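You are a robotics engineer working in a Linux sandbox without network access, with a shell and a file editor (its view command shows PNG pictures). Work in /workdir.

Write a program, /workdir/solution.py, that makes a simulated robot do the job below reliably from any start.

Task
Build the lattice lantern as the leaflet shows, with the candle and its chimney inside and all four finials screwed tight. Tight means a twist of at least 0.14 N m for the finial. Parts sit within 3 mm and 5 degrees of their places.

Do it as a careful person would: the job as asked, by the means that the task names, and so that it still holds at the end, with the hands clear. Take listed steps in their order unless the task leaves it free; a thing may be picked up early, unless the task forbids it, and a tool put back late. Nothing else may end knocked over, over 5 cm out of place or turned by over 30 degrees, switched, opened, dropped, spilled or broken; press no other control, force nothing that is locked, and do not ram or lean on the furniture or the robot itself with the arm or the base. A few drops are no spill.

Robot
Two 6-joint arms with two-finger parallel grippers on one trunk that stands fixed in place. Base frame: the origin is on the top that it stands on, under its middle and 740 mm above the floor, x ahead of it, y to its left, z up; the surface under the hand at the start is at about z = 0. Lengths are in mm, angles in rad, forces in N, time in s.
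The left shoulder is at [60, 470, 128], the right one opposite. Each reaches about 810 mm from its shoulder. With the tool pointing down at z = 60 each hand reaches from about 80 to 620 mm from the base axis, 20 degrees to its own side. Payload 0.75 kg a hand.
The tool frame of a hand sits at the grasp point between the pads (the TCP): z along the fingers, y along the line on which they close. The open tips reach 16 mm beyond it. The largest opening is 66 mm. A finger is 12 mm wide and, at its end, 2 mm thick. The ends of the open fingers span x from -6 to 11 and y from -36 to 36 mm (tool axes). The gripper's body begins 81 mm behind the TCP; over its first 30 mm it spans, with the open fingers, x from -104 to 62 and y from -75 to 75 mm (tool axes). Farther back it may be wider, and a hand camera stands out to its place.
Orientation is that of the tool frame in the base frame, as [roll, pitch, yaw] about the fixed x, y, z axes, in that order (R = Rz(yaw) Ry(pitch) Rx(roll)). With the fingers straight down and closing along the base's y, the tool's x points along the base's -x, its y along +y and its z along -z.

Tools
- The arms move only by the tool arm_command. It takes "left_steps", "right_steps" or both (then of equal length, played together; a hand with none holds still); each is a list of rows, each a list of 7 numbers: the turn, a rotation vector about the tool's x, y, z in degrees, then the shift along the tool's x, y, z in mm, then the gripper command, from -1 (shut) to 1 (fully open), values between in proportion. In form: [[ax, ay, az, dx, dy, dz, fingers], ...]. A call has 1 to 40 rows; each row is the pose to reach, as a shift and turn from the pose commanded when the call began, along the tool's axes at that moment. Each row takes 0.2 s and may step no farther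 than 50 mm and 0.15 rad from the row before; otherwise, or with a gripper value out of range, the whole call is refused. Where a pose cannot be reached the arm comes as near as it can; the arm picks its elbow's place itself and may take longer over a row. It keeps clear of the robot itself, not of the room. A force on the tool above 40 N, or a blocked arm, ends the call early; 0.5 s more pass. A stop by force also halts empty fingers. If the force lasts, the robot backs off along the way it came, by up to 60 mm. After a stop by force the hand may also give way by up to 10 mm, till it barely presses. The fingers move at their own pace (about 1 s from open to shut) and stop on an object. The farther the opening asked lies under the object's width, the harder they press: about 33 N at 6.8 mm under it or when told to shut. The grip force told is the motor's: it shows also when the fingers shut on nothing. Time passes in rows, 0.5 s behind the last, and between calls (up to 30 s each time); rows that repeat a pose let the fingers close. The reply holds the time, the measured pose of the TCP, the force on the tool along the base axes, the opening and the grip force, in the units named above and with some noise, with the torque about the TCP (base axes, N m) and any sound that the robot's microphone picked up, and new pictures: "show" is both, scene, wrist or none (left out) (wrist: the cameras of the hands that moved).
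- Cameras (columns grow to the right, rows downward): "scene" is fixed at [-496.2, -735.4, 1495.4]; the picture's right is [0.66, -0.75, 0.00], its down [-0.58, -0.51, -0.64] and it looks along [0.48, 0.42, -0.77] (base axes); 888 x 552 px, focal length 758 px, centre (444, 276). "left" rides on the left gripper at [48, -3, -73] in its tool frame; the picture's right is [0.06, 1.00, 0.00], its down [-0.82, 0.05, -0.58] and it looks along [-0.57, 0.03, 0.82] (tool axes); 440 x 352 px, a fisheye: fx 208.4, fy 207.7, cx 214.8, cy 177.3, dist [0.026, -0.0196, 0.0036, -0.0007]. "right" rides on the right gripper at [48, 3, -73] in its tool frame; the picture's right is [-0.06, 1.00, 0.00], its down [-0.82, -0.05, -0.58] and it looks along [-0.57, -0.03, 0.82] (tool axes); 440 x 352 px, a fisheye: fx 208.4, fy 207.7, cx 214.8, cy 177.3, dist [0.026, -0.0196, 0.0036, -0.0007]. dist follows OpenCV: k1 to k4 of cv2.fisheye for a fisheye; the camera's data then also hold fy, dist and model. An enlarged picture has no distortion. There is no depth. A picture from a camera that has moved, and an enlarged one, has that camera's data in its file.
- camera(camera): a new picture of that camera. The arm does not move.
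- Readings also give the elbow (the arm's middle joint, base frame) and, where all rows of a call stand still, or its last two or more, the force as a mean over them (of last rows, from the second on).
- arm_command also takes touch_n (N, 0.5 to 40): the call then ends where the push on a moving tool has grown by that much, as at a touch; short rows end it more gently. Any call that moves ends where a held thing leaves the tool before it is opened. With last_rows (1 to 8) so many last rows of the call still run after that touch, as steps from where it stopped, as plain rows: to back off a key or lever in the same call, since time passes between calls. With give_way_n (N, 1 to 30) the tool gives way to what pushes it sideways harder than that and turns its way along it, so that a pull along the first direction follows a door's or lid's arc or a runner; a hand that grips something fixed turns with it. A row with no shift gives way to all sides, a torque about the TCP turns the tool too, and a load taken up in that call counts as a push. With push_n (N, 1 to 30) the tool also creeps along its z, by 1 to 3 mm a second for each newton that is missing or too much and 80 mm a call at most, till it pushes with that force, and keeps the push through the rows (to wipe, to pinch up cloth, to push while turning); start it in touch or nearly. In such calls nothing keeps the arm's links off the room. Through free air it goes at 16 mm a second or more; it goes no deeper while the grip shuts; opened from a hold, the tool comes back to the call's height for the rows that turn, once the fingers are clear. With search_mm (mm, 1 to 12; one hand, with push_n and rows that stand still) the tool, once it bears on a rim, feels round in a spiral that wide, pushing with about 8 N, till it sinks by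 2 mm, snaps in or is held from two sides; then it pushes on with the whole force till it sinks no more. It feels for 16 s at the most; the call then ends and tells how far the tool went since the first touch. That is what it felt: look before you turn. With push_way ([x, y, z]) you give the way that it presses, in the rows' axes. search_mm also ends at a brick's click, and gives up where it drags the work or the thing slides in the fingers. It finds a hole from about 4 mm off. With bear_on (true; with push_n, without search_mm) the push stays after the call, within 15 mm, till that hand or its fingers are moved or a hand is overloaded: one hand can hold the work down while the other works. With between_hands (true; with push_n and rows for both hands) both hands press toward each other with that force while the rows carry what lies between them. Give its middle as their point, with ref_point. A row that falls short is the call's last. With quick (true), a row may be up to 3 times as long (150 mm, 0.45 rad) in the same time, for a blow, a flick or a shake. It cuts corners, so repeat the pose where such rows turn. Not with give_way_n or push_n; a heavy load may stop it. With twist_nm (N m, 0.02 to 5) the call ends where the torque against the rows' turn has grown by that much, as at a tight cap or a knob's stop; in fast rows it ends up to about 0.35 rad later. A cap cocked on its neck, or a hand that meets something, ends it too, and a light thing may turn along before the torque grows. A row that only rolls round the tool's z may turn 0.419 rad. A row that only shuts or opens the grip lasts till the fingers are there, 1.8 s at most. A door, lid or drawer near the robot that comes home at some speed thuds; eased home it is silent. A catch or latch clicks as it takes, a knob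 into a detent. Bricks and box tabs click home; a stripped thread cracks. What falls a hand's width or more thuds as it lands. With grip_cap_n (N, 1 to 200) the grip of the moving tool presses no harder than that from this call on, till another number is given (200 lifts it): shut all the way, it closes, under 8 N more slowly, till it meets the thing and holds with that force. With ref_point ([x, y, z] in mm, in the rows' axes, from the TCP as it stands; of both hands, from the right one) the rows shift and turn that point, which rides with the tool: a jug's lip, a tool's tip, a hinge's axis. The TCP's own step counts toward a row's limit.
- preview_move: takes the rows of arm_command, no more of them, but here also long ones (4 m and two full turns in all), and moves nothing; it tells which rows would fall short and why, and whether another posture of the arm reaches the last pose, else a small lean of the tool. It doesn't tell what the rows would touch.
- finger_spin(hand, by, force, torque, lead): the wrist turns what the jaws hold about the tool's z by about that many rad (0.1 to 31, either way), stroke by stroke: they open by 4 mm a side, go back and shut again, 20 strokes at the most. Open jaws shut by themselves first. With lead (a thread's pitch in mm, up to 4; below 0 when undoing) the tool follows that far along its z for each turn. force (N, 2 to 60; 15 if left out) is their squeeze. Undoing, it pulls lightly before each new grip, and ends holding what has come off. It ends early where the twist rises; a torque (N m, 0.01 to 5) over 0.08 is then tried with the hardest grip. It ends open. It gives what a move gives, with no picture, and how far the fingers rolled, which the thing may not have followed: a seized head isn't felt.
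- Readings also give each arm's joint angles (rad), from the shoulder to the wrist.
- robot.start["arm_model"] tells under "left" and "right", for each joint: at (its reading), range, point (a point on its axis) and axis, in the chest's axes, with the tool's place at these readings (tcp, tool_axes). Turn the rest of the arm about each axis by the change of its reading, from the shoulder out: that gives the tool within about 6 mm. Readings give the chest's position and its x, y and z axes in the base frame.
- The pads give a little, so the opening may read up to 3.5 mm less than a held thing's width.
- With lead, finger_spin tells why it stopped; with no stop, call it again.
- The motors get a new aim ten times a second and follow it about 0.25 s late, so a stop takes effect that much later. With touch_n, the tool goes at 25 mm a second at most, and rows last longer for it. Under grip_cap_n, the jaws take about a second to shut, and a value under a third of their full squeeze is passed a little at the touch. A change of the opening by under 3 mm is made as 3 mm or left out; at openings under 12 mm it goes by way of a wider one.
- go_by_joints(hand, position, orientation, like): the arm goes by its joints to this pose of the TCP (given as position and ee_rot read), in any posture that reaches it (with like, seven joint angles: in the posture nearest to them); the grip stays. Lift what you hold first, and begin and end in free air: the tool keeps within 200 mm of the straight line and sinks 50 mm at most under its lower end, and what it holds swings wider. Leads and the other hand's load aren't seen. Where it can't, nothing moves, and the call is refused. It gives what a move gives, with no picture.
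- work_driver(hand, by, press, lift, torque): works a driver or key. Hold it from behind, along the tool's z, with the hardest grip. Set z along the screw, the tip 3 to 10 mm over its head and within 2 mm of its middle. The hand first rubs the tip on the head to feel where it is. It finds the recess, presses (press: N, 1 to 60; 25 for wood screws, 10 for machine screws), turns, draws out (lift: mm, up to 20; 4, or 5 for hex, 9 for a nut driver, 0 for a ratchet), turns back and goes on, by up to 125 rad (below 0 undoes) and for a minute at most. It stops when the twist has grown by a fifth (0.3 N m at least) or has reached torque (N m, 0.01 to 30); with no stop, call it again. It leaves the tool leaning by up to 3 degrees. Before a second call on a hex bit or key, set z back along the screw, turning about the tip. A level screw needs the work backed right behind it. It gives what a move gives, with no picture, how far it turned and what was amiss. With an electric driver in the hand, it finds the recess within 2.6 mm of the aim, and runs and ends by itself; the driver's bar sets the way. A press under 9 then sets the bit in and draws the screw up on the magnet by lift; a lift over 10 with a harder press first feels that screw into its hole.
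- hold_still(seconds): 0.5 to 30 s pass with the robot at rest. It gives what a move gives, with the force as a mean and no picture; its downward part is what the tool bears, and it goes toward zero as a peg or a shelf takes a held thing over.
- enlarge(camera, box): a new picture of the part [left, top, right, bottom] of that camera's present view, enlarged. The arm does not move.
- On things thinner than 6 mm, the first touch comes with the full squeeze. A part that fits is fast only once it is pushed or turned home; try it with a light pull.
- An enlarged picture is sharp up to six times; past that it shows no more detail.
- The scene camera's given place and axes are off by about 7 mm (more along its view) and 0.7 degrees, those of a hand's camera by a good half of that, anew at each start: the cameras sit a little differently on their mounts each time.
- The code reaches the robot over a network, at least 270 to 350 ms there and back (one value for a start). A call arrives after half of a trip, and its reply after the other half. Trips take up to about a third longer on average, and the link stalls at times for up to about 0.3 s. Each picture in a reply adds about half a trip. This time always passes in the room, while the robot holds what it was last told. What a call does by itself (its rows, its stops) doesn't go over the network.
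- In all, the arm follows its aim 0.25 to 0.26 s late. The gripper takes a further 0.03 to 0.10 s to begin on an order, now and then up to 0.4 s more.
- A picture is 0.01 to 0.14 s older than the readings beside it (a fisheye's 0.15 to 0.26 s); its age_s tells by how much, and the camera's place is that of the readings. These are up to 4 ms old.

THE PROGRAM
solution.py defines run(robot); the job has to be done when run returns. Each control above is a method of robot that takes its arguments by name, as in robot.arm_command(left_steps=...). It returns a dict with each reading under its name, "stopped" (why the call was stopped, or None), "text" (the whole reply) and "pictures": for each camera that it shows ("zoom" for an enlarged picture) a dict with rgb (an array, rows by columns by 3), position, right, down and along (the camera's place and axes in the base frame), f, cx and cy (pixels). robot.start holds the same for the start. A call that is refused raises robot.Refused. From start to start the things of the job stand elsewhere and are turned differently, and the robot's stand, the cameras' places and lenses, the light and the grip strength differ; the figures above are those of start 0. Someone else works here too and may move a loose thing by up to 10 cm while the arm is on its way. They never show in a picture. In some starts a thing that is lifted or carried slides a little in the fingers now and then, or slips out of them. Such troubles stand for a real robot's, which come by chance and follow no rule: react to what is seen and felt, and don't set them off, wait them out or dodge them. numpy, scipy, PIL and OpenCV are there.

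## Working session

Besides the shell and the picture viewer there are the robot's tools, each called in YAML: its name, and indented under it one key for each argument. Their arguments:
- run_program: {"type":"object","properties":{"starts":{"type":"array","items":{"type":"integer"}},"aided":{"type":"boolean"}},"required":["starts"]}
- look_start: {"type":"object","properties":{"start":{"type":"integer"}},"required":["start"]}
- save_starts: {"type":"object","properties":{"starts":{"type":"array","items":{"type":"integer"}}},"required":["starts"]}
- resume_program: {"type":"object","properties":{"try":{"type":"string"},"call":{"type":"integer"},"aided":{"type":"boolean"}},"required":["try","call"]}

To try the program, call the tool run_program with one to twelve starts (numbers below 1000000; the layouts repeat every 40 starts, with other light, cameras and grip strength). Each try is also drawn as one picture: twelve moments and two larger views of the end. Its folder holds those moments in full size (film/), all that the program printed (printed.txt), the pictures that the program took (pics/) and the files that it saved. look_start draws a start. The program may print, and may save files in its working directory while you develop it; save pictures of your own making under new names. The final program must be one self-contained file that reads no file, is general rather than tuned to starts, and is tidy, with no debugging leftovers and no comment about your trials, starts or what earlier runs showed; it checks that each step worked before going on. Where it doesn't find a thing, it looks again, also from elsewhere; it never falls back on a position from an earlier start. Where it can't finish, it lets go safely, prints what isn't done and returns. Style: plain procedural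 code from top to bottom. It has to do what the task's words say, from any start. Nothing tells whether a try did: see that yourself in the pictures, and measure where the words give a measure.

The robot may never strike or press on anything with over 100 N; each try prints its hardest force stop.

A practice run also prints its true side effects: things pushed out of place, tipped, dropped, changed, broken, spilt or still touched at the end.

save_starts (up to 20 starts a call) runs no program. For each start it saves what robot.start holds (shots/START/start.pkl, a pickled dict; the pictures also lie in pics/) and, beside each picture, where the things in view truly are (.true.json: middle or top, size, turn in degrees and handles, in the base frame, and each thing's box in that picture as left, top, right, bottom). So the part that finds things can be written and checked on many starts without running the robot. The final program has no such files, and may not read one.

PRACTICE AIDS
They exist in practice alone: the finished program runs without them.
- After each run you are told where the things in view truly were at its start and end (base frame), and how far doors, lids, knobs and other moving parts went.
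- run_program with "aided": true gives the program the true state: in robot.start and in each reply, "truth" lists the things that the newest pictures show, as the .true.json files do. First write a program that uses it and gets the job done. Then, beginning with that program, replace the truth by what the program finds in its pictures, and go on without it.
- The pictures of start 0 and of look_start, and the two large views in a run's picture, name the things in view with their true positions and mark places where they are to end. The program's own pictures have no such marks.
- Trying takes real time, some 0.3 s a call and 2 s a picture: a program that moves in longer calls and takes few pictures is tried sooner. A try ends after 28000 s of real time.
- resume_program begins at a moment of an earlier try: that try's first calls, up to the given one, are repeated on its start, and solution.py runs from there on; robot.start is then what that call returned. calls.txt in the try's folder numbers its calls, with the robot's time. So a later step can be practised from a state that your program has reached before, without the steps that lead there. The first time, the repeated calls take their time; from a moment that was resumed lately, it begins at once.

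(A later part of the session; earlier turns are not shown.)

```bash
cd /workdir && cat src/g_grasp.py
```

```text
# ---------------------------------------------------------------- choosing grasps

PAD = np.array([3.0, 0.0, 10.0])
LIFT = 45.0
FAILED = []


def pinches(width, spots, tilts, twists=(0,)):
    """Poses of the tool in a part's own axes: the pads at a spot, the hand tilted from the part's top by so many
    degrees and, over a part that lies, twisted about the vertical."""
    return [{"width": width, "tilt": tilt, "merit": -0.04 * abs(tilt - 15) - 0.15 * abs(twist),
             "grip": pose(spot) @ turn(x=np.radians(twist)) @ turn(y=np.pi + np.radians(tilt)) @ pose(-PAD)}
            for spot, tilt, twist in product(spots, tilts, twists)]


PARTS = {  # the grip force, the equal turns round the part's axis, the lean in degrees from which it rights itself
    kind: {"squeeze": squeeze, "turns": turns, "rocks": rocks, "pinches": ways} for kind, squeeze, turns, rocks, ways in (
        ("rod", 33, 24, 0, pinches(5, [(0, 0, 142)], range(-20, 31, 10))),
        ("cup", 20, 24, 0, pinches(60, [(0, 0, 12)], range(-30, 41, 10))),
        ("candle", 25, 24, 8, pinches(32, [(0, 0, 49)], range(-110, 111, 10))),
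        ("chimney", 22, 24, 0, pinches(52, [(0, 0, 92)], range(-110, 111, 10))),
        ("post", 33, 4, 0, pinches(22, [(0, 0, 115)], [-90, *range(-65, 66, 5), 90])),
        ("post foot", 0, 4, 0, pinches(22, [(0, 0, 76)], range(-10, 21, 5))),
        ("panel", 33, 2, 0, pinches(5, [(x, 0, 112) for x in (0, -25, 25)], range(-90, 91, 10))),
        ("frame", 33, 4, 0, pinches(30, [(0, 52, 7.5), (0, -52, 7.5)], range(-30, 31, 10))),
        ("hood", 25, 4, 0, pinches(23, [(0, 0, 42)], range(-30, 41, 10))),
        ("finial", 33, 24, 24, pinches(21, [(-3, 0, 9)], [0]) + pinches(21, [(1, 0, 9)], [30, 60, 70])
         + pinches(21, [(-1, 0, 9)], [-30, -60, -70]) + pinches(21, [(0, 0, 6)], [100, 130, 160, -100, -130, -160])
         + pinches(25, [(0, 0, 6)], [70, 100, 130, -70, -100, -130], [25, -25])
         + pinches(30, [(0, 0, 13)], [70, 100, 130, -70, -100, -130], [55, -55])
         + pinches(30, [(0, y, 13) for y in (0, -4, 4)], [95, -95], [90, 72, -72])))}


def solids_of(things):
    """The solids of the things: with the table and the board, and without."""
    return bodies(things), bodies([thing for thing in things if thing["kind"] not in ("room", "board")])


def surroundings(*left_out):
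    return solids_of(all_but(*left_out))


def merit(hand, tool, heights, opening, solids):
    """How good it is to move the hand straight up or down through these heights above the pose tool."""
    postures = [reach(hand, shift(z=height) @ tool) for height in heights] if abs(tool[2, 1]) < 0.3 else [None]
    if any(joints is None for joints in postures) or np.ptp(postures, axis=0).max() > 1.2:
        return -np.inf
    room = 20.0
    for joints in postures:
        parts = arm_parts(hand, joints, opening)
        room = min(gap(parts[1:3], solids[0], room), gap(parts[3:], solids[1], room) + 3)
        if room < 4 or gap(parts[3:], solids[0], 0) < 0:
            return -np.inf
    failures = sum(length(difference(tool, T) * (1, 1, 1, 60, 60, 60)) < 25 for T in FAILED)
    return 12 * np.log(room / 20) + min(map(comfort, postures)) - 100 * tool[2, 1] ** 2 - 6 * failures


def best_turn(way, grip, T, heights, spare, solids):
    """Of the poses in which a thing at T looks the same, the one that suits the grip best, with its merit."""
    turns = PARTS[way["thing"]["kind"]]["turns"]
    level = np.arctan2(T[2, 1], T[2, 0]) if turns > 4 else 0
    poses = [T @ turn(z=level + 2 * np.pi * k / turns) for k in range(turns)]
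    merits = [merit(way["hand"], S @ grip, heights, min(66, way["width"] + spare), solids) for S in poses]
    return max(merits), poses[np.argmax(merits)]


def ranked(plans):
    return sorted([plan for plan in plans if plan["merit"] > -np.inf], key=lambda plan: -plan["merit"])


def best_of(plans):
    if not plans:
        raise Setback("no hand can take the part as it lies")
    return plans[0]


def takings(thing, solids, tilts=(0, 180), hands=HANDS):
    """The ways to take a thing where it is, the best first. Lying posts and chimneys have no upper end."""
    kind, poses, found = thing["kind"], [thing["T"]], []
    if kind in ("post", "chimney") and lean_of(thing["T"]) > 1:
        poses.append(end_for_end(thing))
    for hand, pinch, T in product(hands, PARTS[kind]["pinches"], poses):
        if tilts[0] <= abs(pinch["tilt"]) <= tilts[1]:
            way = dict(pinch, hand=hand, thing=thing)
            worth, start = best_turn(way, pinch["grip"], T, (0, LIFT / 2, LIFT), 14, solids)
            found.append(dict(way, merit=pinch["merit"] + worth, start=start))
    return ranked(found)


def moves(ways, goal, solids, hover=LIFT, drops=(0,), rocks=0):
    """The ways that also serve to lower the thing to goal from hover mm above, and let it go some drop higher."""
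    found = []
    for way, drop in product(ways, drops):
        lean = np.clip(np.radians(abs(way["tilt"]) - 38) - lean_of(goal), 0, np.radians(rocks))
        rock, raised = turn(y=-np.sign(way["tilt"]) * lean), shift(z=way["width"] / 2 * np.sin(lean) * (1 + lean_of(goal)))
        worth, end = best_turn(way, rock @ way["grip"], raised @ goal, np.linspace(drop, hover, 4), 8, solids)
        found.append(dict(way, merit=way["merit"] + worth - 0.4 * drop, end=end @ rock, drop=drop))
    return ranked(found)


def free_spots(thing, radius, solids, hands):
    """Level places out of the lantern's way with room for a thing, those at the easiest reach of the hands first."""
    spots, random = [], np.random.default_rng(CELL["calls"])
    for x, y in random.uniform((105, -480), (470, 380), (500, 2)):
        levels = ground(np.array(square(radius + 12, 0, x, y)))
        if np.ptp(levels) == 0 and np.abs((x, y) - HOME).max() > 115 + radius:
            T = shift(x, y, levels[0])
            if gap([{"kind": "finial", "T": T}], solids[1], radius + 25) >= radius + 25:
                spots.append(T)
    return sorted(spots, key=lambda T: max(abs(length((T - SHOULDERS[hand])[:2, 3]) - 380) for hand in hands))


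def moves_aside(thing, hands, lying=False):
    """Ways to stand or lay a thing on a free spot from which one of the hands can take it on."""
    kind, solids, found = thing["kind"], surroundings(thing), []
    ways, corners = takings(thing, solids, (0, 180 if lying else 90)), SHAPES[kind]["corners"]
    ways = [way for hand in HANDS for way in [way for way in ways if way["hand"] == hand][:5]]
    lean = turn(y=np.radians(RESTS[kind][int(lying)][0]))
    rest = pose(-middle_of({"kind": kind, "T": lean}) * (1, 1, 0) - UP * apply(lean, corners)[:, 2].min()) @ lean
    for hand in hands if ways else ():
        shared = [hand] if any(way["hand"] == hand for way in ways) else HANDS
        for count, spot in enumerate(free_spots(thing, length(apply(rest, corners)[:, :2]).max(), solids, shared)[:80]):
            if count < 12 or not found:
                goal = spot @ turn(z=np.arctan2(*(SHOULDERS[hand] - spot)[1::-1, 3]) + 0.5 * (count % 3 - 1)) @ rest
                for onward in takings({"kind": kind, "T": goal}, solids, (60, 60) if lying else (0, 0), [hand])[:1]:
                    found += [dict(plan, merit=plan["merit"] + onward["merit"])
                              for plan in moves(ways, goal, solids, rocks=PARTS[kind]["rocks"])]
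    return ranked(found)
```

```bash
cd /workdir && cat src/a_math.py src/b_shapes.py src/c_vision.py
```

```text
from contextlib import suppress
from functools import partial
from itertools import product

import cv2
import numpy as np
from scipy.optimize import least_squares
from scipy.spatial import ConvexHull
from scipy.spatial.transform import Rotation

UP = np.array([0.0, 0.0, 1.0])
HANDS = ("left", "right")
CAMERAS = ("left", "right", "scene")
SIDE = {"left": 1, "right": -1}
OTHER = {"left": "right", "right": "left"}
CORNERS = ((1, 1), (-1, 1), (-1, -1), (1, -1))


# ---------------------------------------------------------------- poses (4 x 4 matrices, mm and rad)

def unit(v):
    return v / (length(v)[..., None] + 1e-12)


def length(v):
    return np.sqrt(np.einsum("...i,...i", v, v))


def pose(place=(0, 0, 0), axes=None):
    T = np.eye(4)
    T[:3, 3] = place
    if axes is not None:
        T[:3, :3] = axes
    return T


def shift(x=0.0, y=0.0, z=0.0):
    return pose((x, y, z))


def turn(x=0.0, y=0.0, z=0.0):
    return pose(axes=cv2.Rodrigues(np.array([x, y, z], float))[0])


def inverse(T):
    return pose(-T[:3, 3] @ T[:3, :3], T[:3, :3].T)


def apply(T, points):
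    return np.asarray(points, float) @ T[:3, :3].T + T[:3, 3]


def nudged(T, step):
    """T shifted by step[:3] and turned about its own origin by step[3:], both along the base axes."""
    return pose(T[:3, 3] + step[:3], turn(*step[3:])[:3, :3] @ T[:3, :3])


def difference(A, B):
    """The step that nudges B to A."""
    return np.r_[A[:3, 3] - B[:3, 3], Rotation.from_matrix(A[:3, :3] @ B[:3, :3].T).as_rotvec()]


def yaw_of(T):
    return np.arctan2(T[1, 0] - T[0, 1], T[0, 0] + T[1, 1])


def lean_of(T):
    return np.arccos(np.clip(T[2, 2], -1, 1))


# ---------------------------------------------------------------- shapes of the parts and of the robot

def block(x0, x1, y0, y1, z0, z1):
    return [(x, y, z) for x in (x0, x1) for y in (y0, y1) for z in (z0, z1)]


def drum(radius, z0, z1, x=0.0, y=0.0, sides=12):
    angles = np.arange(sides) * 2 * np.pi / sides
    return [(x + radius * np.cos(a), y + radius * np.sin(a), z) for a in angles for z in (z0, z1)]


def square(half, z, x=0.0, y=0.0):
    return [(x + a * half, y + b * half, z) for a, b in CORNERS]


def outline(points):
    return list(zip(points, points[1:] + points[:1]))


def lathe(profile, x=0.0, y=0.0):
    """The cones of a turned shape, from its (radius, height) pairs."""
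    return [(x, y, *a, *b) for a, b in zip(profile, profile[1:])]


def along(a, b, spacing):
    count = max(1, round(length(np.subtract(b, a)) / spacing))
    return np.asarray(a) + np.outer((np.arange(count) + 0.5) / count, np.subtract(b, a))


def solid(corners):
    """A convex solid: its planes, points along its edges and a sphere round it."""
    corners = np.array(corners, float)
    hull = ConvexHull(corners)
    points = [corners]
    for face, triangle in enumerate(hull.simplices):
        for k, neighbour in enumerate(hull.neighbors[face]):
            if face < neighbour and hull.equations[face, :3] @ hull.equations[neighbour, :3] < 0.999:
                a, b = corners[np.delete(triangle, k)]
                points.append(along(a, b, max(6, length(b - a) / 25)))
    middle = (corners.min(0) + corners.max(0)) / 2
    return {"planes": np.unique(hull.equations.round(5), axis=0), "points": np.insert(np.vstack(points), 3, 1, 1),
            "middle": np.r_[middle, 1], "radius": length(corners - middle).max(), "corners": corners}


def shape(solids, lines=(), rings=(), cones=(), spacing=3.0):
    """Solids for hiding and clearance; straight edges, circles (x, y, z, radius) and cones to look for."""
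    points, ways = [np.zeros((0, 3))], [np.zeros((0, 3))]
    for a, b in lines:
        points.append(along(a, b, spacing))
        ways.append(np.tile(unit(np.subtract(b, a)), (len(points[-1]), 1)))
    for x, y, z, radius in rings:
        angles = np.linspace(0, 2 * np.pi, max(12, round(2 * np.pi * radius / spacing)), endpoint=False)
        points.append(np.c_[x + radius * np.cos(angles), y + radius * np.sin(angles), z + 0 * angles])
        ways.append(np.c_[-np.sin(angles), np.cos(angles), 0 * angles])
    return {"solids": [solid(s) for s in solids], "corners": np.vstack(solids), "points": np.vstack(points),
            "ways": np.vstack(ways), "cones": cones, "spacing": spacing}


RODS = [(52.0 * a, 52.0 * b) for a, b in CORNERS]
ROD_TIP = 162.0
FINGER = [(-3.5, 8.5, 0, 1.5, 16), (-8.3, 12, 0.7, 8, 0), (-19, 20, 4.5, 22, -30), (-30, 30, 7, 26, -55),
          (-21, 21, 7, 26, -68)]
FINIAL_TOP = [(4.5, 12.5), (8.5, 19), (5.8, 26), (0.5, 30)]
LEAFLET = [(0, -210, 0), (0, 210, 0), (148.5, 210, 257), (148.5, -210, 257)]
SHAPES = {
    "base": shape([block(-75, 75, -75, 75, 0, 22)] + [drum(2.6, 18, ROD_TIP, x, y, 6) for x, y in RODS],
                  outline(square(74.7, 22)) + [e for x, y in RODS for e in outline(square(11.4, 22, x, y))],
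                  [(0, 0, 26, 30.35), (0, 0, 26, 34.7)] + [(x, y, ROD_TIP, 1.6) for x, y in RODS],
                  [c for x, y in RODS for c in lathe([(2.35, 24), (2.35, ROD_TIP - 2)], x, y)]),
    "lantern": shape([block(-88, 88, -88, 88, 0, 22), block(-83, 83, -83, 83, 0, 185)]),
    "rod": shape([drum(2.6, 110, ROD_TIP, sides=6)], [], [(0, 0, ROD_TIP, 1.6)], lathe([(2.35, 24), (2.35, ROD_TIP - 2)])),
    "cup": shape([drum(30, 0, 10, sides=16), drum(1, 10, 18, sides=4)], [],
                 [(0, 0, 18, 29.5), (0, 0, 18, 26.75), (0, 0, 12, 19), (0, 0, 12, 16.5), (0, 0, 0, 29.7)],
                 lathe([(29.7, 0), (29.7, 18)]), 2),
    "candle": shape([drum(16, 0, 60)], [], [(0, 0, 0, 15.8), (0, 0, 60, 15.8)], lathe([(15.9, 0), (15.9, 60)]), 2),
    "wick": shape([drum(0.5, 60, 68, sides=4)], cones=lathe([(0.8, 61), (0.8, 67.5)]), spacing=0.5),
    "chimney": shape([drum(26, 0, 105, sides=16)], [], [(0, 0, 105, 26), (0, 0, 105, 24), (0, 0, 0, 26)],
                     lathe([(26, 0), (26, 105)]), 2),
    "post": shape([block(a * 3.4, a * 11, b * 3.4, b * 11, 0, 125) for a, b in CORNERS] + [block(-6, 6, -6, 6, 0, 125)],
                  [e for a, b in CORNERS for z in (0, 125) for e in outline(square(3.65, z, a * 7.1, b * 7.1))]
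                  + outline(square(2.95, 125))
                  + [((a * x, b * y, 0), (a * x, b * y, 125)) for a, b in CORNERS
                     for x, y in ((10.75, 10.75), (10.75, 3.45), (3.45, 10.75))], spacing=2.5),
    "panel": shape([block(-45.3, 45.3, -2.5, 2.5, 0, 118)],
                   [e for y in (-2.5, 2.5) for w, z in ((45, 0), (37, 8))
                    for e in outline([(-w, y, z), (w, y, z), (w, y, 118 - z), (-w, y, 118 - z)])]),
    "peg": shape([drum(2.8, 0, 40, sides=6)]),
    "holder": shape([block(-35, 35, a * 3.3, a * 11.3, 0, 16) for a in (-1, 1)]),
    "frame": shape([block(-67, 67, a * 37, a * 67, 0, 12) for a in (-1, 1)]
                   + [block(a * 37, a * 67, -67, 67, 0, 12) for a in (-1, 1)],
                   [e for half in (66.6, 37) for z in (0, 12) for e in outline(square(half, z))],
                   [(x, y, 12, 3.45) for x, y in RODS]),
    "hood": shape([square(40, 6) + square(40, 8) + square(13, 29), drum(11, 29, 48), drum(12.5, 48, 51),
                   block(-35.5, 35.5, -35.5, 35.5, 0, 6)],
                  [e for half, z in ((40, 7.8), (35.3, 0), (13, 28.8)) for e in outline(square(half, z))]
                  + list(zip(square(40, 7.8), square(13, 28.8))),
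                  [(0, 0, 50.5, 12.5), (0, 0, 48, 12.5), (0, 0, 29, 11)], lathe([(11, 29), (11, 48)]), 2),
    "finial": shape([drum(11, 0, 10), [p for r, z in FINIAL_TOP for p in drum(r, z, z, sides=8)]], [],
                    [(0, 0, 0, 10.8), (0, 0, 9.8, 10.8), (0, 0, 0, 2.5)],
                    lathe([(10.8, 0), (10.8, 9.8)]) + lathe(FINIAL_TOP), 1),
    "board": shape([block(-148, 148, -375, 375, 0, 12)], outline([(147 * a, 374 * b, 12) for a, b in CORNERS]), spacing=8),
    "leaflet": shape([LEAFLET + [(148.5, -210, 0), (148.5, 210, 0)]], outline(LEAFLET), spacing=6),
    "room": shape([block(-200, 900, -900, 900, -30, 0), drum(54, 0, 50), drum(24, 50, 700)]
                  + [drum(*tier, 60, y, 8) for y in (-470, 470) for tier in ((104, 0, 22), (62, 22, 82), (45, 82, 160))]),
    "margin": shape([drum(36, 50, 700)]
                    + [drum(*tier, 60, y, 20) for y in (-470, 470) for tier in ((114, 25, 93), (65, 93, 180))]),
    "unknown": shape([block(100, 570, -550, 420, 0, 185),
                      block(490, 700, -345, 170, 0, 0) + block(640, 850, -345, 170, 260, 260)]),
    "upper arm": shape([block(-25, 25, -45, 45, 60, 250), block(-25, 85, -45, 45, 250, 325)]),
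    "forearm": shape([block(0, 200, -40, 40, -40, 40), block(200, 320, -35, 35, -25, 25)]),
    "hand": shape([block(-20, 20, -75, 75, -96, -68), block(-36, 36, -22, 22, -130, -80), block(36, 62, -12, 12, -90, -69),
                   block(-22, 22, -28, 28, -215, -130), block(-106, -36, -22, 22, -135, -95)]),
    "finger+": shape([[p for x0, x1, y0, y1, z in FINGER for p in block(x0, x1, y0, y1, z, z)]]),
    "finger-": shape([[p for x0, x1, y0, y1, z in FINGER for p in block(x0, x1, -y0, -y1, z, z)]]),
    "finger tips": shape([drum(1, -100, -99)],
                         [((x0, a * y0, z0), (x1, a * y1, z1)) for a in (-1, 1) for x0, y0, z0, x1, y1, z1 in
                          ((-1, 32.9, 16, 7.5, 32.9, 16), (-1.4, 33, 15, -5.5, 33.7, 0), (8.5, 35.9, 15, 12, 41, 0))],
                         spacing=1),
}




# ---------------------------------------------------------------- pictures and the fitting of shapes to them

def camera_pose(picture):
    axes = np.array([picture["right"], picture["down"], picture["along"]], float).T
    return pose(picture["position"], Rotation.from_matrix(axes).as_matrix())


def make_view(picture, T):
    """A picture without distortion, ready for the search for edges; T is where its camera is believed to be."""
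    return {"T": T, "f": picture["f"], "centre": np.array([picture["cx"], picture["cy"]]) - 0.5,
            "rgb": np.array(picture["rgb"], np.uint8), "maps": {}, "robot": []}


def smooth(image):
    return cv2.GaussianBlur(np.float32(image), (0, 0), 0.7)


def gradients(image, glass):
    """How a picture changes along its rows and its columns; glass shows by its green tint more than by its shade."""
    image = smooth(image)
    if glass:
        red, green, _ = cv2.split(cv2.GaussianBlur(image, (0, 0), 0.8))
        image = np.dstack([0.3 * image, 3200 * (green - red) / (green + red + 40)])
    return [cv2.Sobel(image, -1, *order, scale=0.125) for order in ((1, 0), (0, 1))]


def project(view, points):
    local = apply(inverse(view["T"]), points)
    return view["centre"] + view["f"] * local[..., :2] / np.maximum(local[..., 2:], 1.0)


def rays(view, pixels):
    flat = (np.asarray(pixels, float) - view["centre"]) / view["f"]
    return unit(np.concatenate([flat, np.ones_like(flat[..., :1])], -1) @ view["T"][:3, :3].T)


def inside(view, pixels, margin=3):
    return np.all((pixels > margin) & (pixels < np.array(view["rgb"].shape[1::-1]) - 1 - margin), -1)


def sample(image, pixels):
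    pixels = pixels.astype(np.float32)
    return cv2.remap(image, pixels[..., 0], pixels[..., 1], cv2.INTER_LINEAR, borderMode=cv2.BORDER_CONSTANT)


def contour(thing, eye):
    """Points on the edges and on the outline of a thing as seen from eye, with the direction of the edge at each."""
    form = SHAPES[thing["kind"]]
    ex, ey, ez = apply(inverse(thing["T"]), eye)
    points, ways = [form["points"]], [form["ways"]]
    for x, y, r0, z0, r1, z1 in form["cones"]:
        cosine = (r0 + (r1 - r0) / (z1 - z0) * (ez - z0)) / (np.hypot(ex - x, ey - y) + 1e-6)
        for sign in (-1, 1) if abs(cosine) < 0.95 else ():
            angle = np.arctan2(ey - y, ex - x) + sign * np.arccos(cosine)
            a, b = [np.array([x + r * np.cos(angle), y + r * np.sin(angle), z]) for r, z in ((r0, z0), (r1, z1))]
            points.append(along(a, b, form["spacing"]))
            ways.append(np.tile(unit(b - a), (len(points[-1]), 1)))
    return apply(thing["T"], np.vstack(points)), np.vstack(ways) @ thing["T"][:3, :3].T


def hidden(eye, points, things):
    """Which of the points the things hide from eye."""
    covered = np.zeros(len(points), bool)
    for thing in [thing for thing in things if thing["kind"] not in ("chimney", "margin", "unknown")]:
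        back = inverse(thing["T"])
        start = apply(back, eye)
        sight = apply(back, points) - start
        ways = unit(sight)
        for body in SHAPES[thing["kind"]]["solids"]:
            to_middle = body["middle"][:3] - start
            near = np.flatnonzero(~covered & (to_middle @ to_middle - (ways @ to_middle) ** 2 < body["radius"] ** 2))
            if len(near):
                outside = body["planes"] @ np.r_[start, 1] + thing.get("shrink", 0.5)
                slope = sight[near] @ body["planes"][:, :3].T
                crossing = -outside / np.where(np.abs(slope) < 1e-9, 1e-9, slope)
                enter = np.where(slope < 0, crossing, 0).max(1)
                leave = np.where(slope >= 0, crossing, 1).min(1)
                covered[near] = np.maximum(enter, 22 / length(sight[near])) < np.minimum(leave, 1)
    return covered


def find_edges(view, thing, things, reach):
    """Look across the thing's visible contour, reach mm either way, for the strongest edges that run along it."""
    eye = view["T"][:3, 3]
    points, ways = contour(thing, eye)
    pixels = project(view, points)
    local = apply(inverse(view["T"]), points)
    keep = inside(view, pixels) & (local[:, 2] > 15) & (np.abs(np.sum(unit(points - eye) * ways, 1)) < 0.99)
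    keep[keep] = ~hidden(eye, points[keep], things + view["robot"])
    if keep.sum() < 4:
        return None
    points, ways, pixels, local = points[keep], ways[keep], pixels[keep], local[keep]
    stride = project(view, points + 0.1 * ways) - pixels
    tangent = unit(stride)
    normal = tangent[:, ::-1] * (1, -1)
    slope = np.c_[normal, -np.sum(normal * local[:, :2], 1) / local[:, 2]] * view["f"] / local[:, 2:]
    scale = length(slope)
    span = int(np.clip(reach * np.percentile(scale, 80), 4, 70))
    strip = pixels[:, None] + np.arange(-span, span + 1)[:, None] * normal[:, None]
    left, top, right, bottom = np.maximum(np.r_[strip.min((0, 1)) - 6, strip.max((0, 1)) + 7], 0).astype(int)
    dx, dy = [sum(sample(image, strip - (left, top) + k * tangent[:, None]) for k in (-2, 0, 2)) / 3
              for image in gradients(view["rgb"][top:bottom, left:right], thing["kind"] == "chimney")]
    across = length(dx * normal[:, None, :1] + dy * normal[:, None, 1:])
    clean = np.maximum(across - 1.5 * length(dx * tangent[:, None, :1] + dy * tangent[:, None, 1:]) - 0.7, 0)
    strength = clean / (clean + 2.5 + 0.04 * sample(view["rgb"], strip).mean(2))
    before, here, after = across[:, :-2], across[:, 1:-1], across[:, 2:]
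    strength = strength[:, 1:-1] * ((here > before) & (here >= after))
    offset = np.arange(1 - span, span) + np.clip((after - before) / (2 * np.abs(2 * here - before - after) + 1e-6), -1, 1)
    best = np.argsort(-strength, 1)[:, :6]
    return {"view": view, "thing": thing, "points": points, "slope": slope @ view["T"][:3, :3].T, "scale": scale,
            "offset": np.take_along_axis(offset, best, 1), "strength": np.take_along_axis(strength, best, 1),
            "weight": np.minimum(1, length(stride) * 10 * SHAPES[thing["kind"]]["spacing"] / 4)}


def freedom(members, spread, about=None, axes=None):
    """Things or views that may move as one: by about spread (three shifts, three turns), round the point about."""
    basis = np.kron(np.eye(2), np.eye(3) if axes is None else axes) * np.array(spread, float)
    basis = basis[:, np.flatnonzero(spread)]
    return {"members": members, "basis": basis, "moved": np.zeros(basis.shape[1]),
            "about": np.array(members[0]["T"][:3, 3] if about is None else about, float)}


def displace(members, about, step):
    for member in members:
        member["T"] = nudged(pose(about), step) @ pose(-about) @ member["T"]


def edge_slopes(edges, free):
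    """How far, in pixels, each contour point goes across its edge for each of the free motions."""
    sign = sum((member is edges["thing"]) - (member is edges["view"]) for member in free["members"])
    return sign * np.c_[edges["slope"], np.cross(edges["points"] - free["about"], edges["slope"])] @ free["basis"]


def match(steps, slopes, offset, strength, blur):
    """For each trial step and contour point: how well an edge matches it, and where that edge is."""
    score = strength * np.exp(-0.5 * ((offset - (steps @ slopes.T)[..., None]) / blur[:, None]) ** 2)
    return score.max(2), offset[np.arange(len(offset)), score.argmax(2)]


def fit(views, targets, things, frees, reaches=(6, 2.5, 1.5)):
    """Move what is free till the targets' contours lie on edges in the views. Gives the share that does, 0 to 1."""
    things = things + [t for t in targets if not any(t is other for other in things)]
    random = np.random.default_rng(0)
    for stage, reach in enumerate(reaches):
        found = [e for e in (find_edges(v, t, things, reach) for v in views for t in targets) if e]
        if not found:
            for item in views + targets:
                item["support"] = 0.0
            return 0.0
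        offset, strength, weight, scale = [np.concatenate([e[key] for e in found])
                                           for key in ("offset", "strength", "weight", "scale")]
        slopes = np.vstack([np.hstack([edge_slopes(e, free) for free in frees]) for e in found])
        moved = np.concatenate([free["moved"] for free in frees])
        sharp = np.hypot(0.7, 0.25 * scale)
        steps = np.zeros((1, len(moved)))
        if stage == 0 and reach > 3:
            few = slice(None, None, 1 + len(weight) // 300)
            trials = random.normal(size=(1200, len(moved))) * random.uniform(0.4, 1.3, (1200, 1))
            blur = np.hypot(sharp, 0.1 * reach * scale)[few]
            scores = match(trials, slopes[few], offset[few], strength[few], blur)[0] @ weight[few]
            steps = np.vstack([steps, trials[np.argsort(-scores)[:24]]])
        for blur in np.array([0.2, 0.15, 0.1, 0.07, 0.04, 0.02, 0, 0]) * reach:
            score, goal = match(steps, slopes, offset, strength, np.hypot(sharp, blur * scale))
            pull = slopes.T * (score * weight / (2 * np.hypot(sharp, blur * scale)) ** 2)[:, None]
            stiffness = pull @ slopes + np.eye(len(moved))
            steps = np.linalg.solve(stiffness, pull @ goal[..., None] - moved[:, None])[..., 0]
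        score = match(steps, slopes, offset, strength, 1.3 * sharp)[0] * weight
        best = np.argmax(score.sum(1) / weight.sum() - 0.002 * length(steps + moved) ** 2)
        for free, own in zip(frees, np.split(steps[best], np.cumsum([len(free["moved"]) for free in frees]))):
            step = free["basis"] @ own
            displace(free["members"], free["about"], step)
            free.update(moved=free["moved"] + own, about=free["about"] + step[:3])
    for item in views + targets:
        mine = np.concatenate([[item is e["view"] or item is e["thing"]] * len(e["weight"]) for e in found])
        item["support"] = score[best, mine].sum() / (weight[mine].sum() + 3)
    return score[best].sum() / (weight.sum() + 3)
```

```bash
cd /workdir && cat src/d_arm.py src/e_look.py
```

```text
# ---------------------------------------------------------------- what the program knows, and the arms' geometry

CELL = {}
ARMS = {}
THINGS = []
ROOM, MARGIN, UNKNOWN = [{"kind": kind, "T": np.eye(4)} for kind in ("room", "margin", "unknown")]
SHOULDERS = {hand: shift(60, 470 * SIDE[hand], 128) for hand in HANDS}
LIMITS = np.array([[-2.6, -1.5, 0.6, -2.8, 0.25, -2.95], [2.6, 1.1, 2.85, 2.8, 2.15, 2.95]])
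LEVERS = np.array([550, 550, 450, 250, 250, 120])


class Setback(Exception):
    """A step did not work out as planned."""


def links(joints):
    """The poses of the upper arm, the forearm and the tool, as seen from the shoulder."""
    upper = turn(z=joints[0]) @ turn(y=joints[1])
    fore = upper @ shift(59.55, 0, 300) @ turn(y=joints[2] - np.pi / 2) @ turn(x=joints[3])
    return upper, fore, fore @ shift(300) @ turn(y=joints[4] + np.pi / 2) @ turn(z=joints[5]) @ shift(z=199.8)


def joints_for(T):
    """The joint angles that bring the tool to T, as seen from the shoulder."""
    x, y, z = T[:3, 3] - 199.8 * T[:3, 2]
    bend = np.arccos(np.clip((x * x + y * y + z * z - 305.85 ** 2 - 300 ** 2) / (2 * 305.85 * 300), -1, 1))
    rise = np.arctan2(np.hypot(x, y), z) - np.arctan2(300 * np.sin(bend), 305.85 + 300 * np.cos(bend))
    wrist = turn(y=np.pi / 2 - rise - bend) @ turn(z=-np.arctan2(y, x)) @ T
    return np.array([np.arctan2(y, x), rise - 0.19595, bend + 0.19595, np.arctan2(wrist[1, 2], -wrist[2, 2]),
                     np.arccos(np.clip(wrist[0, 2], -1, 1)), np.arctan2(wrist[0, 1], -wrist[0, 0])])


def tool_pose(hand, joints=None):
    arm = ARMS[hand]
    return arm["stand"] @ links((arm["joints"] if joints is None else joints) + arm["zero"])[2]


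def reach(hand, T, slack=0.0):
    """The joint readings at which the tool truly is at T, or None where it cannot get there."""
    joints = joints_for(inverse(ARMS[hand]["stand"]) @ T) - ARMS[hand]["zero"]
    slack = slack * np.array([1, 1, 3, 2, 0.5, 1.3])
    return joints if np.all((joints > LIMITS[0] - slack) & (joints < LIMITS[1] + slack)) else None


def posture(hand, T):
    joints = reach(hand, T, 0.1)
    if joints is None:
        raise Setback(f"the {hand} hand does not reach that far")
    return joints


def arm_parts(hand, joints=None, width=None):
    arm = ARMS[hand]
    upper, fore, tool = [arm["stand"] @ T for T in links((arm["joints"] if joints is None else joints) + arm["zero"])]
    width = width or max(arm["width"], arm["opening"])
    return [{"kind": "upper arm", "T": upper}, {"kind": "forearm", "T": fore}, {"kind": "hand", "T": tool},
            {"kind": "finger+", "T": tool @ shift(y=width / 2)}, {"kind": "finger-", "T": tool @ shift(y=-width / 2)}]


def moving_parts(hand, joints=None):
    """The forearm, the hand and what it holds."""
    arm, parts = ARMS[hand], arm_parts(hand, joints)[1:]
    return parts + ([{"kind": arm["held"]["kind"], "T": parts[1]["T"] @ arm["grasp"]}] if arm["held"] else [])


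def all_but(*left_out):
    return [thing for thing in THINGS if not any(thing is other for other in left_out)]


# ---------------------------------------------------------------- clearance and routes

def bodies(things):
    """The solids of the things where they stand, gathered for gap()."""
    found = [(body, thing["T"], inverse(thing["T"])) for thing in things for body in SHAPES[thing["kind"]]["solids"]]
    planes = [body["planes"] @ back for body, _, back in found]
    return {"planes": planes, "all planes": np.vstack(planes), "firsts": np.cumsum([0] + [len(p) for p in planes[:-1]]),
            "points": [body["points"] @ T.T for body, T, _ in found],
            "middles": np.array([T @ body["middle"] for body, T, _ in found]),
            "radii": np.array([body["radius"] for body, _, _ in found])}


def gap(things, obstacles, enough=30.0):
    """The clearance between things and obstacles, up to enough; below zero where they overlap."""
    for thing in things:
        for body in SHAPES[thing["kind"]]["solids"]:
            middle = thing["T"] @ body["middle"]
            apart = np.maximum(np.maximum.reduceat(obstacles["all planes"] @ middle, obstacles["firsts"]),
                               length(obstacles["middles"] - middle) - obstacles["radii"])
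            near = np.flatnonzero(apart - body["radius"] < enough)
            if len(near):
                points, planes = thing["T"] @ body["points"].T, body["planes"] @ inverse(thing["T"])
            for k in near:
                enough = min(enough, (obstacles["planes"][k] @ points).max(0).min(),
                             (planes @ obstacles["points"][k].T).max(0).min())
    return enough


def between(start, goal, stride):
    return np.linspace(start, goal, 2 + int(length((goal - start) * LEVERS) / stride))[1:]


def route(hand, goal):
    """Postures that lead the arm, and what it holds, round everything else to the posture goal."""
    ends = [ARMS[hand]["joints"], goal]
    obstacles = bodies(all_but(ARMS[hand]["held"]) + arm_parts(OTHER[hand]))
    room = [gap(moving_parts(hand, end), obstacles) - 3 for end in ends]

    def clear(a, b):
        for joints in between(a, b, 20)[::-1]:
            needed = min([20] + [r + 0.12 * length((joints - end) * LEVERS) for r, end in zip(room, ends)])
            if gap(moving_parts(hand, joints), obstacles, needed) < needed:
                return False
        return True

    random = np.random.default_rng(CELL["calls"])
    trees = [[[end]] for end in ends]
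    for attempt in range(900):
        spread = min(1.0, 0.1 + attempt / 100) * random.uniform(0.2, 1)
        via = ends[0] + np.clip(random.uniform(-0.4, 1.4), 0, 1) * (goal - ends[0])
        via = np.clip(via + spread * random.normal([0, -0.5, -0.1, 0, 0, 0], [0.3, 0.3, 0.3, 0.4, 0.4, 0.6]), *LIMITS)
        via, joined = via if attempt else goal, []
        for tree in trees:
            branch = min(tree, key=lambda path: length((path[-1] - via) * LEVERS))
            if clear(branch[-1], via):
                tree.append(branch + [via])
                joined.append(tree[-1])
        if len(joined) == 2:
            rest, path = joined[0][1:] + joined[1][-2::-1], [ends[0]]
            while rest:
                k = next(k for k in reversed(range(len(rest))) if k == 0 or clear(path[-1], rest[k]))
                path, rest = path + [rest[k]], rest[k + 1:]
            return path[1:]
    raise Setback(f"no free way for the {hand} arm")


# ---------------------------------------------------------------- moving the arms

def take_readings(reply):
    CELL["calls"] += 1
    for hand, arm in ARMS.items():
        arm["read"] = pose(reply[f"{hand}_position"], Rotation.from_euler("xyz", reply[f"{hand}_ee_rot"]).as_matrix())
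        arm.update(joints=joints_for(inverse(SHOULDERS[hand]) @ arm["read"]), width=reply[f"{hand}_width"],
                   twist=-arm["read"][:3, 2] @ reply[f"{hand}_wrist_torque"])
        if arm["held"]:
            arm["held"]["T"] = tool_pose(hand) @ arm["grasp"]
    return reply


def fix_command(hand):
    """Give the arm an absolute pose, since rows count from the commanded pose and that is not reported."""
    arm = ARMS[hand]
    arm["command"] = shift(z=6) @ arm["read"]
    try:
        take_readings(CELL["robot"].go_by_joints(
            hand=hand, position=arm["command"][:3, 3].tolist(),
            orientation=Rotation.from_matrix(arm["command"][:3, :3]).as_euler("xyz").tolist()))
        arm["adrift"] = False
    except CELL["robot"].Refused:
        arm["command"] = arm["read"]


def lead_of(hand):
    """How far the joints' commands lie ahead of their readings."""
    return joints_for(inverse(SHOULDERS[hand]) @ ARMS[hand]["command"]) - ARMS[hand]["joints"]


def friction(joints):
    """The leads at which the joints begin to move backwards and forwards."""
    radius = length(apply(links(joints)[2], (0, 0, -140))[:2])
    return np.array([[-3, -8 - 0.08 * radius, -15, -5, -7, -4], [3, -3, 3, 5, 2, 4]]) / 1000


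def commands_for(hand, path):
    """The poses to command for a path of postures: each leads by as much as the joints' friction holds back."""
    last, poses = ARMS[hand]["joints"], []
    lead = np.clip(lead_of(hand), *friction(last) + np.outer([-1, 1], [0.004, 0.008, 0.008, 0.01, 0.008, 0.008]))
    for joints in path:
        step, last = joints - last, joints
        missing = np.where(step < 0, *friction(joints)) - lead
        most = np.abs(step) * np.where(missing * step > 0, [0.5, 3, 0.6, 0.3, 0.3, 0.3], 0.2)
        lead = lead + np.clip(missing, -most, most)
        poses.append(SHOULDERS[hand] @ links(joints + lead)[2])
    return poses


def send(hand, poses, **options):
    """Command the poses row by row. A stop on the way is a setback, and resets the commands of both arms."""
    arm = ARMS[hand]
    arm["parked"] = False
    for batch in [poses[first:first + 40] for first in range(0, len(poses), 40)]:
        steps = [difference(inverse(arm["command"]) @ T, np.eye(4)) for T in batch]
        rows = [np.r_[np.degrees(step[3:]), step[:3], arm["opening"] / 33 - 1].tolist() for step in steps]
        reply = take_readings(CELL["robot"].arm_command(**{f"{hand}_steps": rows}, **options))
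        if reply["stopped"] or any("out of reach" in key for key in reply):
            for either in ARMS.values():
                either.update(command=either["read"], adrift=True)
            CELL["bumped"] = CELL.get("bumped") or "force" in str(reply["stopped"])
            raise Setback(reply["stopped"] or f"the {hand} arm fell short")
        arm["command"] = batch[-1]
        if arm["held"] and arm["width"] < 1.5:
            raise Setback(f"the {arm['held']['kind']} has slipped out of the fingers")


def relax(hand):
    """Take the push off the arm, so that it stays where it is when the fingers open."""
    joints = ARMS[hand]["joints"]
    send(hand, [SHOULDERS[hand] @ links(joints + friction(joints).mean(0))[2]])


def follow(hand, path, stride=45):
    rows = [joints for a, b in zip([ARMS[hand]["joints"]] + path, path) for joints in
            np.linspace(a, b, 2 + int(max(length((b - a) * LEVERS) / stride, np.abs(b - a).max() / 0.12)))[1:]]
    poses = [ARMS[hand]["command"]]
    for T in commands_for(hand, rows):
        step = difference(T, poses[-1])
        count = 1 + int(max(length(step[:3]) / 49, length(step[3:]) / 0.148))
        poses += [nudged(poses[-1], step * k / count) for k in range(1, count + 1)]
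    send(hand, poses[1:])


def way_up(hand, joints):
    """Postures straight above this one, up to where the hand is clear of the things round it, also when it opens."""
    things, path = bodies(all_but(ROOM, MARGIN, ARMS[hand]["held"])), []
    others = bodies([ROOM, MARGIN] + arm_parts(OTHER[hand]))
    while gap(moving_parts(hand, joints) + arm_parts(hand, joints, 66)[3:], things) < 20:
        joints = reach(hand, shift(z=10) @ tool_pose(hand, joints), 0.05)
        if joints is None or gap(arm_parts(hand, joints)[1:], others) < 0:
            break
        path.append(joints)
    return path


def travel(hand, goal, opening=66.0):
    """Go to a posture: slowly up into the open, across by a free way, and slowly down."""
    arm = ARMS[hand]
    if arm["adrift"]:
        fix_command(hand)
    follow(hand, way_up(hand, arm["joints"]))
    arm["opening"] = arm["opening"] if arm["held"] else opening
    down = way_up(hand, goal)[::-1] + [goal]
    path = [arm["joints"]] + route(hand, down[0])
    follow(hand, [between(*path[:2], 15)[0], *path[1:-1], *between(*path[-2:], 10)[1:][-3:], *down])


def park(hand):
    arm = ARMS[hand]
    if not arm["parked"]:
        travel(hand, np.array([-0.1 * SIDE[hand], -0.6, 1.65, 0, 1.5, np.clip(arm["joints"][5], -1.6, 1.6)]))
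        arm["parked"] = True


def park_both():
    for hand in sorted(HANDS, key=lambda hand: -ARMS[hand]["read"][2, 3]):
        park(hand)


def move_straight(hand, T, stride=15):
    """Move the tool to T along a line, and ease in at the end."""
    step, poses, left = difference(tool_pose(hand), T), [], 0.0
    distance = length(step[:3]) + 10 * stride * length(step[3:]) + 0.01
    while left < distance:
        poses.insert(0, nudged(T, step * left / distance))
        left += min(stride, 1.2 + left / 3)
    follow(hand, [posture(hand, S) for S in poses], 70)


def set_fingers(hand, opening, force=200):
    ARMS[hand]["opening"] = float(np.clip(opening, 0, 66))
    send(hand, [ARMS[hand]["command"]] * 3, grip_cap_n=force)


def servo(hand, T, point, gain=0.7):
    """One small step of the tool towards T that cares most for where point (tool frame) lies sideways."""
    joints, offset = ARMS[hand]["joints"], pose(point)
    here = tool_pose(hand) @ offset
    care = np.array([1, 1, 0.5, 50, 50, 50])
    slopes = np.array([difference(tool_pose(hand, joints + 1e-3 * e) @ offset, here) * 1e3 * care for e in np.eye(6)]).T
    error = difference(T @ offset, here) * care
    step = np.linalg.solve(slopes.T @ slopes + 25 * np.eye(6), slopes.T @ error)
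    if -0.025 < step[1] < 0:  # the shoulder does not rise by so little: the other joints make up for it
        step = np.linalg.solve(slopes.T @ slopes + np.diag([25, 1e9, 25, 25, 25, 25]), slopes.T @ error)
    follow(hand, [joints + gain * step])


# ---------------------------------------------------------------- taking pictures

def camera_place(camera, joints=None):
    return CELL["scene"] if camera == "scene" else tool_pose(camera, joints) @ ARMS[camera]["mount"]


def lens_pixels(camera, T, points):
    """Where the points lie in a camera's whole picture, and which of them are in it."""
    lens, local = CELL["lenses"][camera], apply(inverse(T), points)
    angle = np.arctan2(length(local[:, :2]), local[:, 2])
    if camera == "scene":
        radius = np.tan(angle)
    else:
        radius = angle * np.polyval([*lens["dist"][::-1], 1], angle ** 2)
    pixels = (lens["cx"], lens["cy"]) + lens["f"] * radius[:, None] * unit(local[:, :2])
    return pixels, (angle < 0.95) & np.all((pixels > 0) & (pixels < lens["rgb"].shape[1::-1]), 1)


def robot_parts():
    return [dict(part, shrink=-1.0) for hand in HANDS for part in arm_parts(hand)]


def snap(camera, points):
    """An enlarged picture round the points, as a list with one view, or with none where the camera misses them."""
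    T, size = camera_place(camera), np.array(CELL["lenses"][camera]["rgb"].shape[1::-1])
    pixels, within = lens_pixels(camera, T, points)
    if camera not in CELL["cameras"] or not within.any():
        return []
    low, high = np.clip(pixels.min(0), 0, size), np.clip(pixels.max(0), 0, size)
    half = np.maximum((high - low) / 2, size[1] / 12)
    middle = np.clip((low + high) / 2, half, size - half)
    reply = CELL["robot"].enlarge(camera=camera, box=np.r_[middle - half, middle + half].round(1).tolist())
    CELL["calls"] += 1
    return [dict(make_view(reply["pictures"]["zoom"], T), robot=robot_parts(), camera=camera,
                 believed=T, focus=np.mean(points, 0), range=length(np.mean(points, 0) - T[:3, 3]))]


def look_at(points, cameras):
    return [view for camera in cameras for view in snap(camera, points)]


def ball(centre, radius):
    return np.asarray(centre) + radius * unit(np.mgrid[-1:2, -1:2, -1:2].reshape(3, -1).T)


def middle_of(thing):
    corners = SHAPES[thing["kind"]]["corners"]
    return apply(thing["T"], (corners.min(0) + corners.max(0)) / 2)


def around(thing, margin):
    """Points that enclose a thing with a margin."""
    corners = apply(thing["T"], SHAPES[thing["kind"]]["corners"])
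    return np.vstack([corners + margin * unit(corners - middle_of(thing)), middle_of(thing)])


def viewpoints(hand, target, distances, elevations, count=400):
    """Random postures from which the hand's camera sees target past its fingertips."""
    random = np.random.default_rng(CELL["calls"])
    for _ in range(count):
        T = (pose(target) @ turn(z=random.uniform(-np.pi, np.pi)) @ turn(y=np.pi / 2 + random.uniform(*elevations))
             @ turn(z=random.uniform(-np.pi, np.pi)) @ shift(z=-random.uniform(*distances)) @ turn(y=0.15)
             @ pose(-ARMS[hand]["mount"][:3, 3]))
        joints = reach(hand, T, -0.05)
        if joints is not None and abs(joints[3]) < 1.7:
            yield joints


def comfort(joints):
    """Zero for a posture well within the arm's reach, and less near its limits."""
    return -30 * max(0, 1.0 - joints[2]) - 15 * max(0, 0.6 - joints[4]) - abs(joints[3]) ** 2 - 0.3 * abs(joints[5])


def watch(hand, focus, postures, distances=(150, 330), elevations=(0.3, 0.9), views=()):
    """Bring an idle hand to where it sees the focus from a new side, clear of the other arm in these postures."""
    other = [part for joints in postures for part in moving_parts(OTHER[hand], joints)]
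    obstacles, sights = bodies(THINGS + other), all_but(ARMS[OTHER[hand]]["held"]) + other[:4]
    first = unit((camera_place(OTHER[hand], postures[0])[:3, 3] - focus)[:2])

    def worth(joints):
        eye = camera_place(hand, joints)[:3, 3]
        room = gap(moving_parts(hand, joints), obstacles, 45)
        likeness = [2 * unit(eye - focus) @ unit(view["T"][:3, 3] - focus) for view in views]
        return (min(room - 45, 5 * (room - 30)) / 10 - 6 * hidden(eye, ball(focus, 25), sights).mean() + comfort(joints) / 3
                - 2 * max(likeness, default=unit((eye - focus)[:2]) @ first) ** 2 - length(eye - focus) / 60)

    travel(hand, max(viewpoints(hand, focus, distances, elevations, 1000), key=worth, default=ARMS[hand]["joints"]))


# ---------------------------------------------------------------- calibration of arms and cameras on the lantern's base

ERRORS = np.r_[[7] * 3, [0.01] * 3, 0, 0.01, 0.01, 0.035, 0.035, 0.035, [4] * 3, [0.006] * 3]


def sighting(view, thing):
    """The camera's pose from a fitted thing, with a weight that tells how sure each part of that pose is."""
    edges = find_edges(view, thing, [thing], 1.5)
    slopes = edge_slopes(edges, freedom([view], [1] * 6, axes=thing["T"][:3, :3]))
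    score = match(np.zeros((1, 6)), slopes, edges["offset"], edges["strength"], np.hypot(0.7, 0.25 * edges["scale"]))[0]
    doubt = np.linalg.inv(slopes.T * score * edges["weight"] @ slopes + 1e-3 * np.eye(6))
    doubt = 2 * doubt + np.diag([0.2] * 3 + [0.0007] * 3) ** 2
    return {"T": inverse(thing["T"]) @ view["T"], "weight": np.linalg.cholesky(np.linalg.inv(doubt)).T,
            "hand": view["camera"], "joints": ARMS[view["camera"]]["joints"], "of": thing["kind"]}


def adjust(sightings):
    """Find the base's place and each arm's stand, joint zeros and camera mount from the sightings that agree."""
    base = CELL["base"]
    guess = base["T"]

    def misfit(x):
        base["T"] = nudged(guess, np.array([40 * x[0], 40 * x[1], 0, 0, 0, 0.1 * x[2]]))
        for (hand, arm), errors in zip(ARMS.items(), x[3:].reshape(2, -1) * ERRORS):
            arm.update(stand=nudged(SHOULDERS[hand], errors[:6]), zero=errors[6:12],
                       mount=nudged(arm["given mount"], errors[12:]))
        expected = [inverse(base["T"]) @ camera_place(s["hand"], s["joints"]) if s["of"] == "base"
                    else ARMS[s["hand"]]["mount"] for s in sightings]
        return np.concatenate([x] + [s["weight"] @ difference(s["T"], T) for s, T in zip(sightings, expected)])

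    while sightings:
        best = least_squares(misfit, np.zeros(3 + 2 * len(ERRORS)), x_scale=100, ftol=1e-3).x
        misfits = length(misfit(best)[len(best):].reshape(-1, 6))
        if misfits.max() < 9:
            break
        sightings = [s for s, miss in zip(sightings, misfits) if miss < misfits.max()]
    return sightings


def base_as_seen(views, rough):
    """The base where it seems to be in views from a camera whose pose is not yet known well."""
    seen = dict(CELL["base"])
    if rough:
        refit(views, [seen], [freedom([seen], [12, 12, 12, 0.03, 0.03, 0.03], views[0]["T"][:3, 3])], (45, 12, 4))
    for size in (12, 7):
        cast_about(views, [seen], [seen], size * np.array([1, 1, 1, 0.004, 0.004, 0.004]), middle_of(seen))
    return seen


def calibrate():
    """Look at the base and at the fingertips from several postures, since the readings are millimetres off."""
    base, sightings, scenes = CELL["base"], [], []
    for hand in HANDS:
        obstacles = bodies(THINGS + arm_parts(OTHER[hand]))
        choices = [joints for joints in viewpoints(hand, middle_of(base), (280, 380), (0.8, 1.5), 1500)
                   if gap(moving_parts(hand, joints), obstacles) >= 30]
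        chosen = [min(choices, key=lambda joints: length(joints[3:] - (0, 1.3, 0)))]
        for _ in range(6):
            chosen.append(max(choices, key=lambda joints: length((chosen - joints) * (2, 1, 1, 1, 1.5, 0.8)).min()))
        for joints in sorted(chosen, key=lambda joints: joints[5]):
            travel(hand, joints)
            rough = sum(s["hand"] == hand and s["of"] == "base" for s in sightings) < 2
            for view in snap(hand, around(base, 40 if rough else 12)):
                seen = base_as_seen([view], rough)
                if seen["support"] > 0.54:
                    sightings.append(sighting(view, seen))
            tips = {"kind": "finger tips", "T": tool_pose(hand)}
            for view in snap(hand, apply(tips["T"], block(-10, 20, -48, 48, 0, 20))) if rough else []:
                view["robot"] = []
                if fit([view], [tips], [], [freedom([view], [4, 4, 4, 0.005, 0.005, 0.005])], (12, 3, 1.5)) > 0.45:
                    sightings.append(sighting(view, tips))
            agreed = adjust(sightings)
        if sum(s["hand"] == hand and s["of"] == "base" for s in agreed) < 5:
            raise Setback(f"the {hand} camera did not make out the base")
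        scenes += snap("scene", around(base, 45))
        park(hand)
    seen = base_as_seen(scenes + snap("scene", around(base, 45)), True)
    CELL.update(scene=base["T"] @ inverse(seen["T"]) @ CELL["scene"], cameras=CAMERAS if seen["support"] > 0.52 else HANDS)
```

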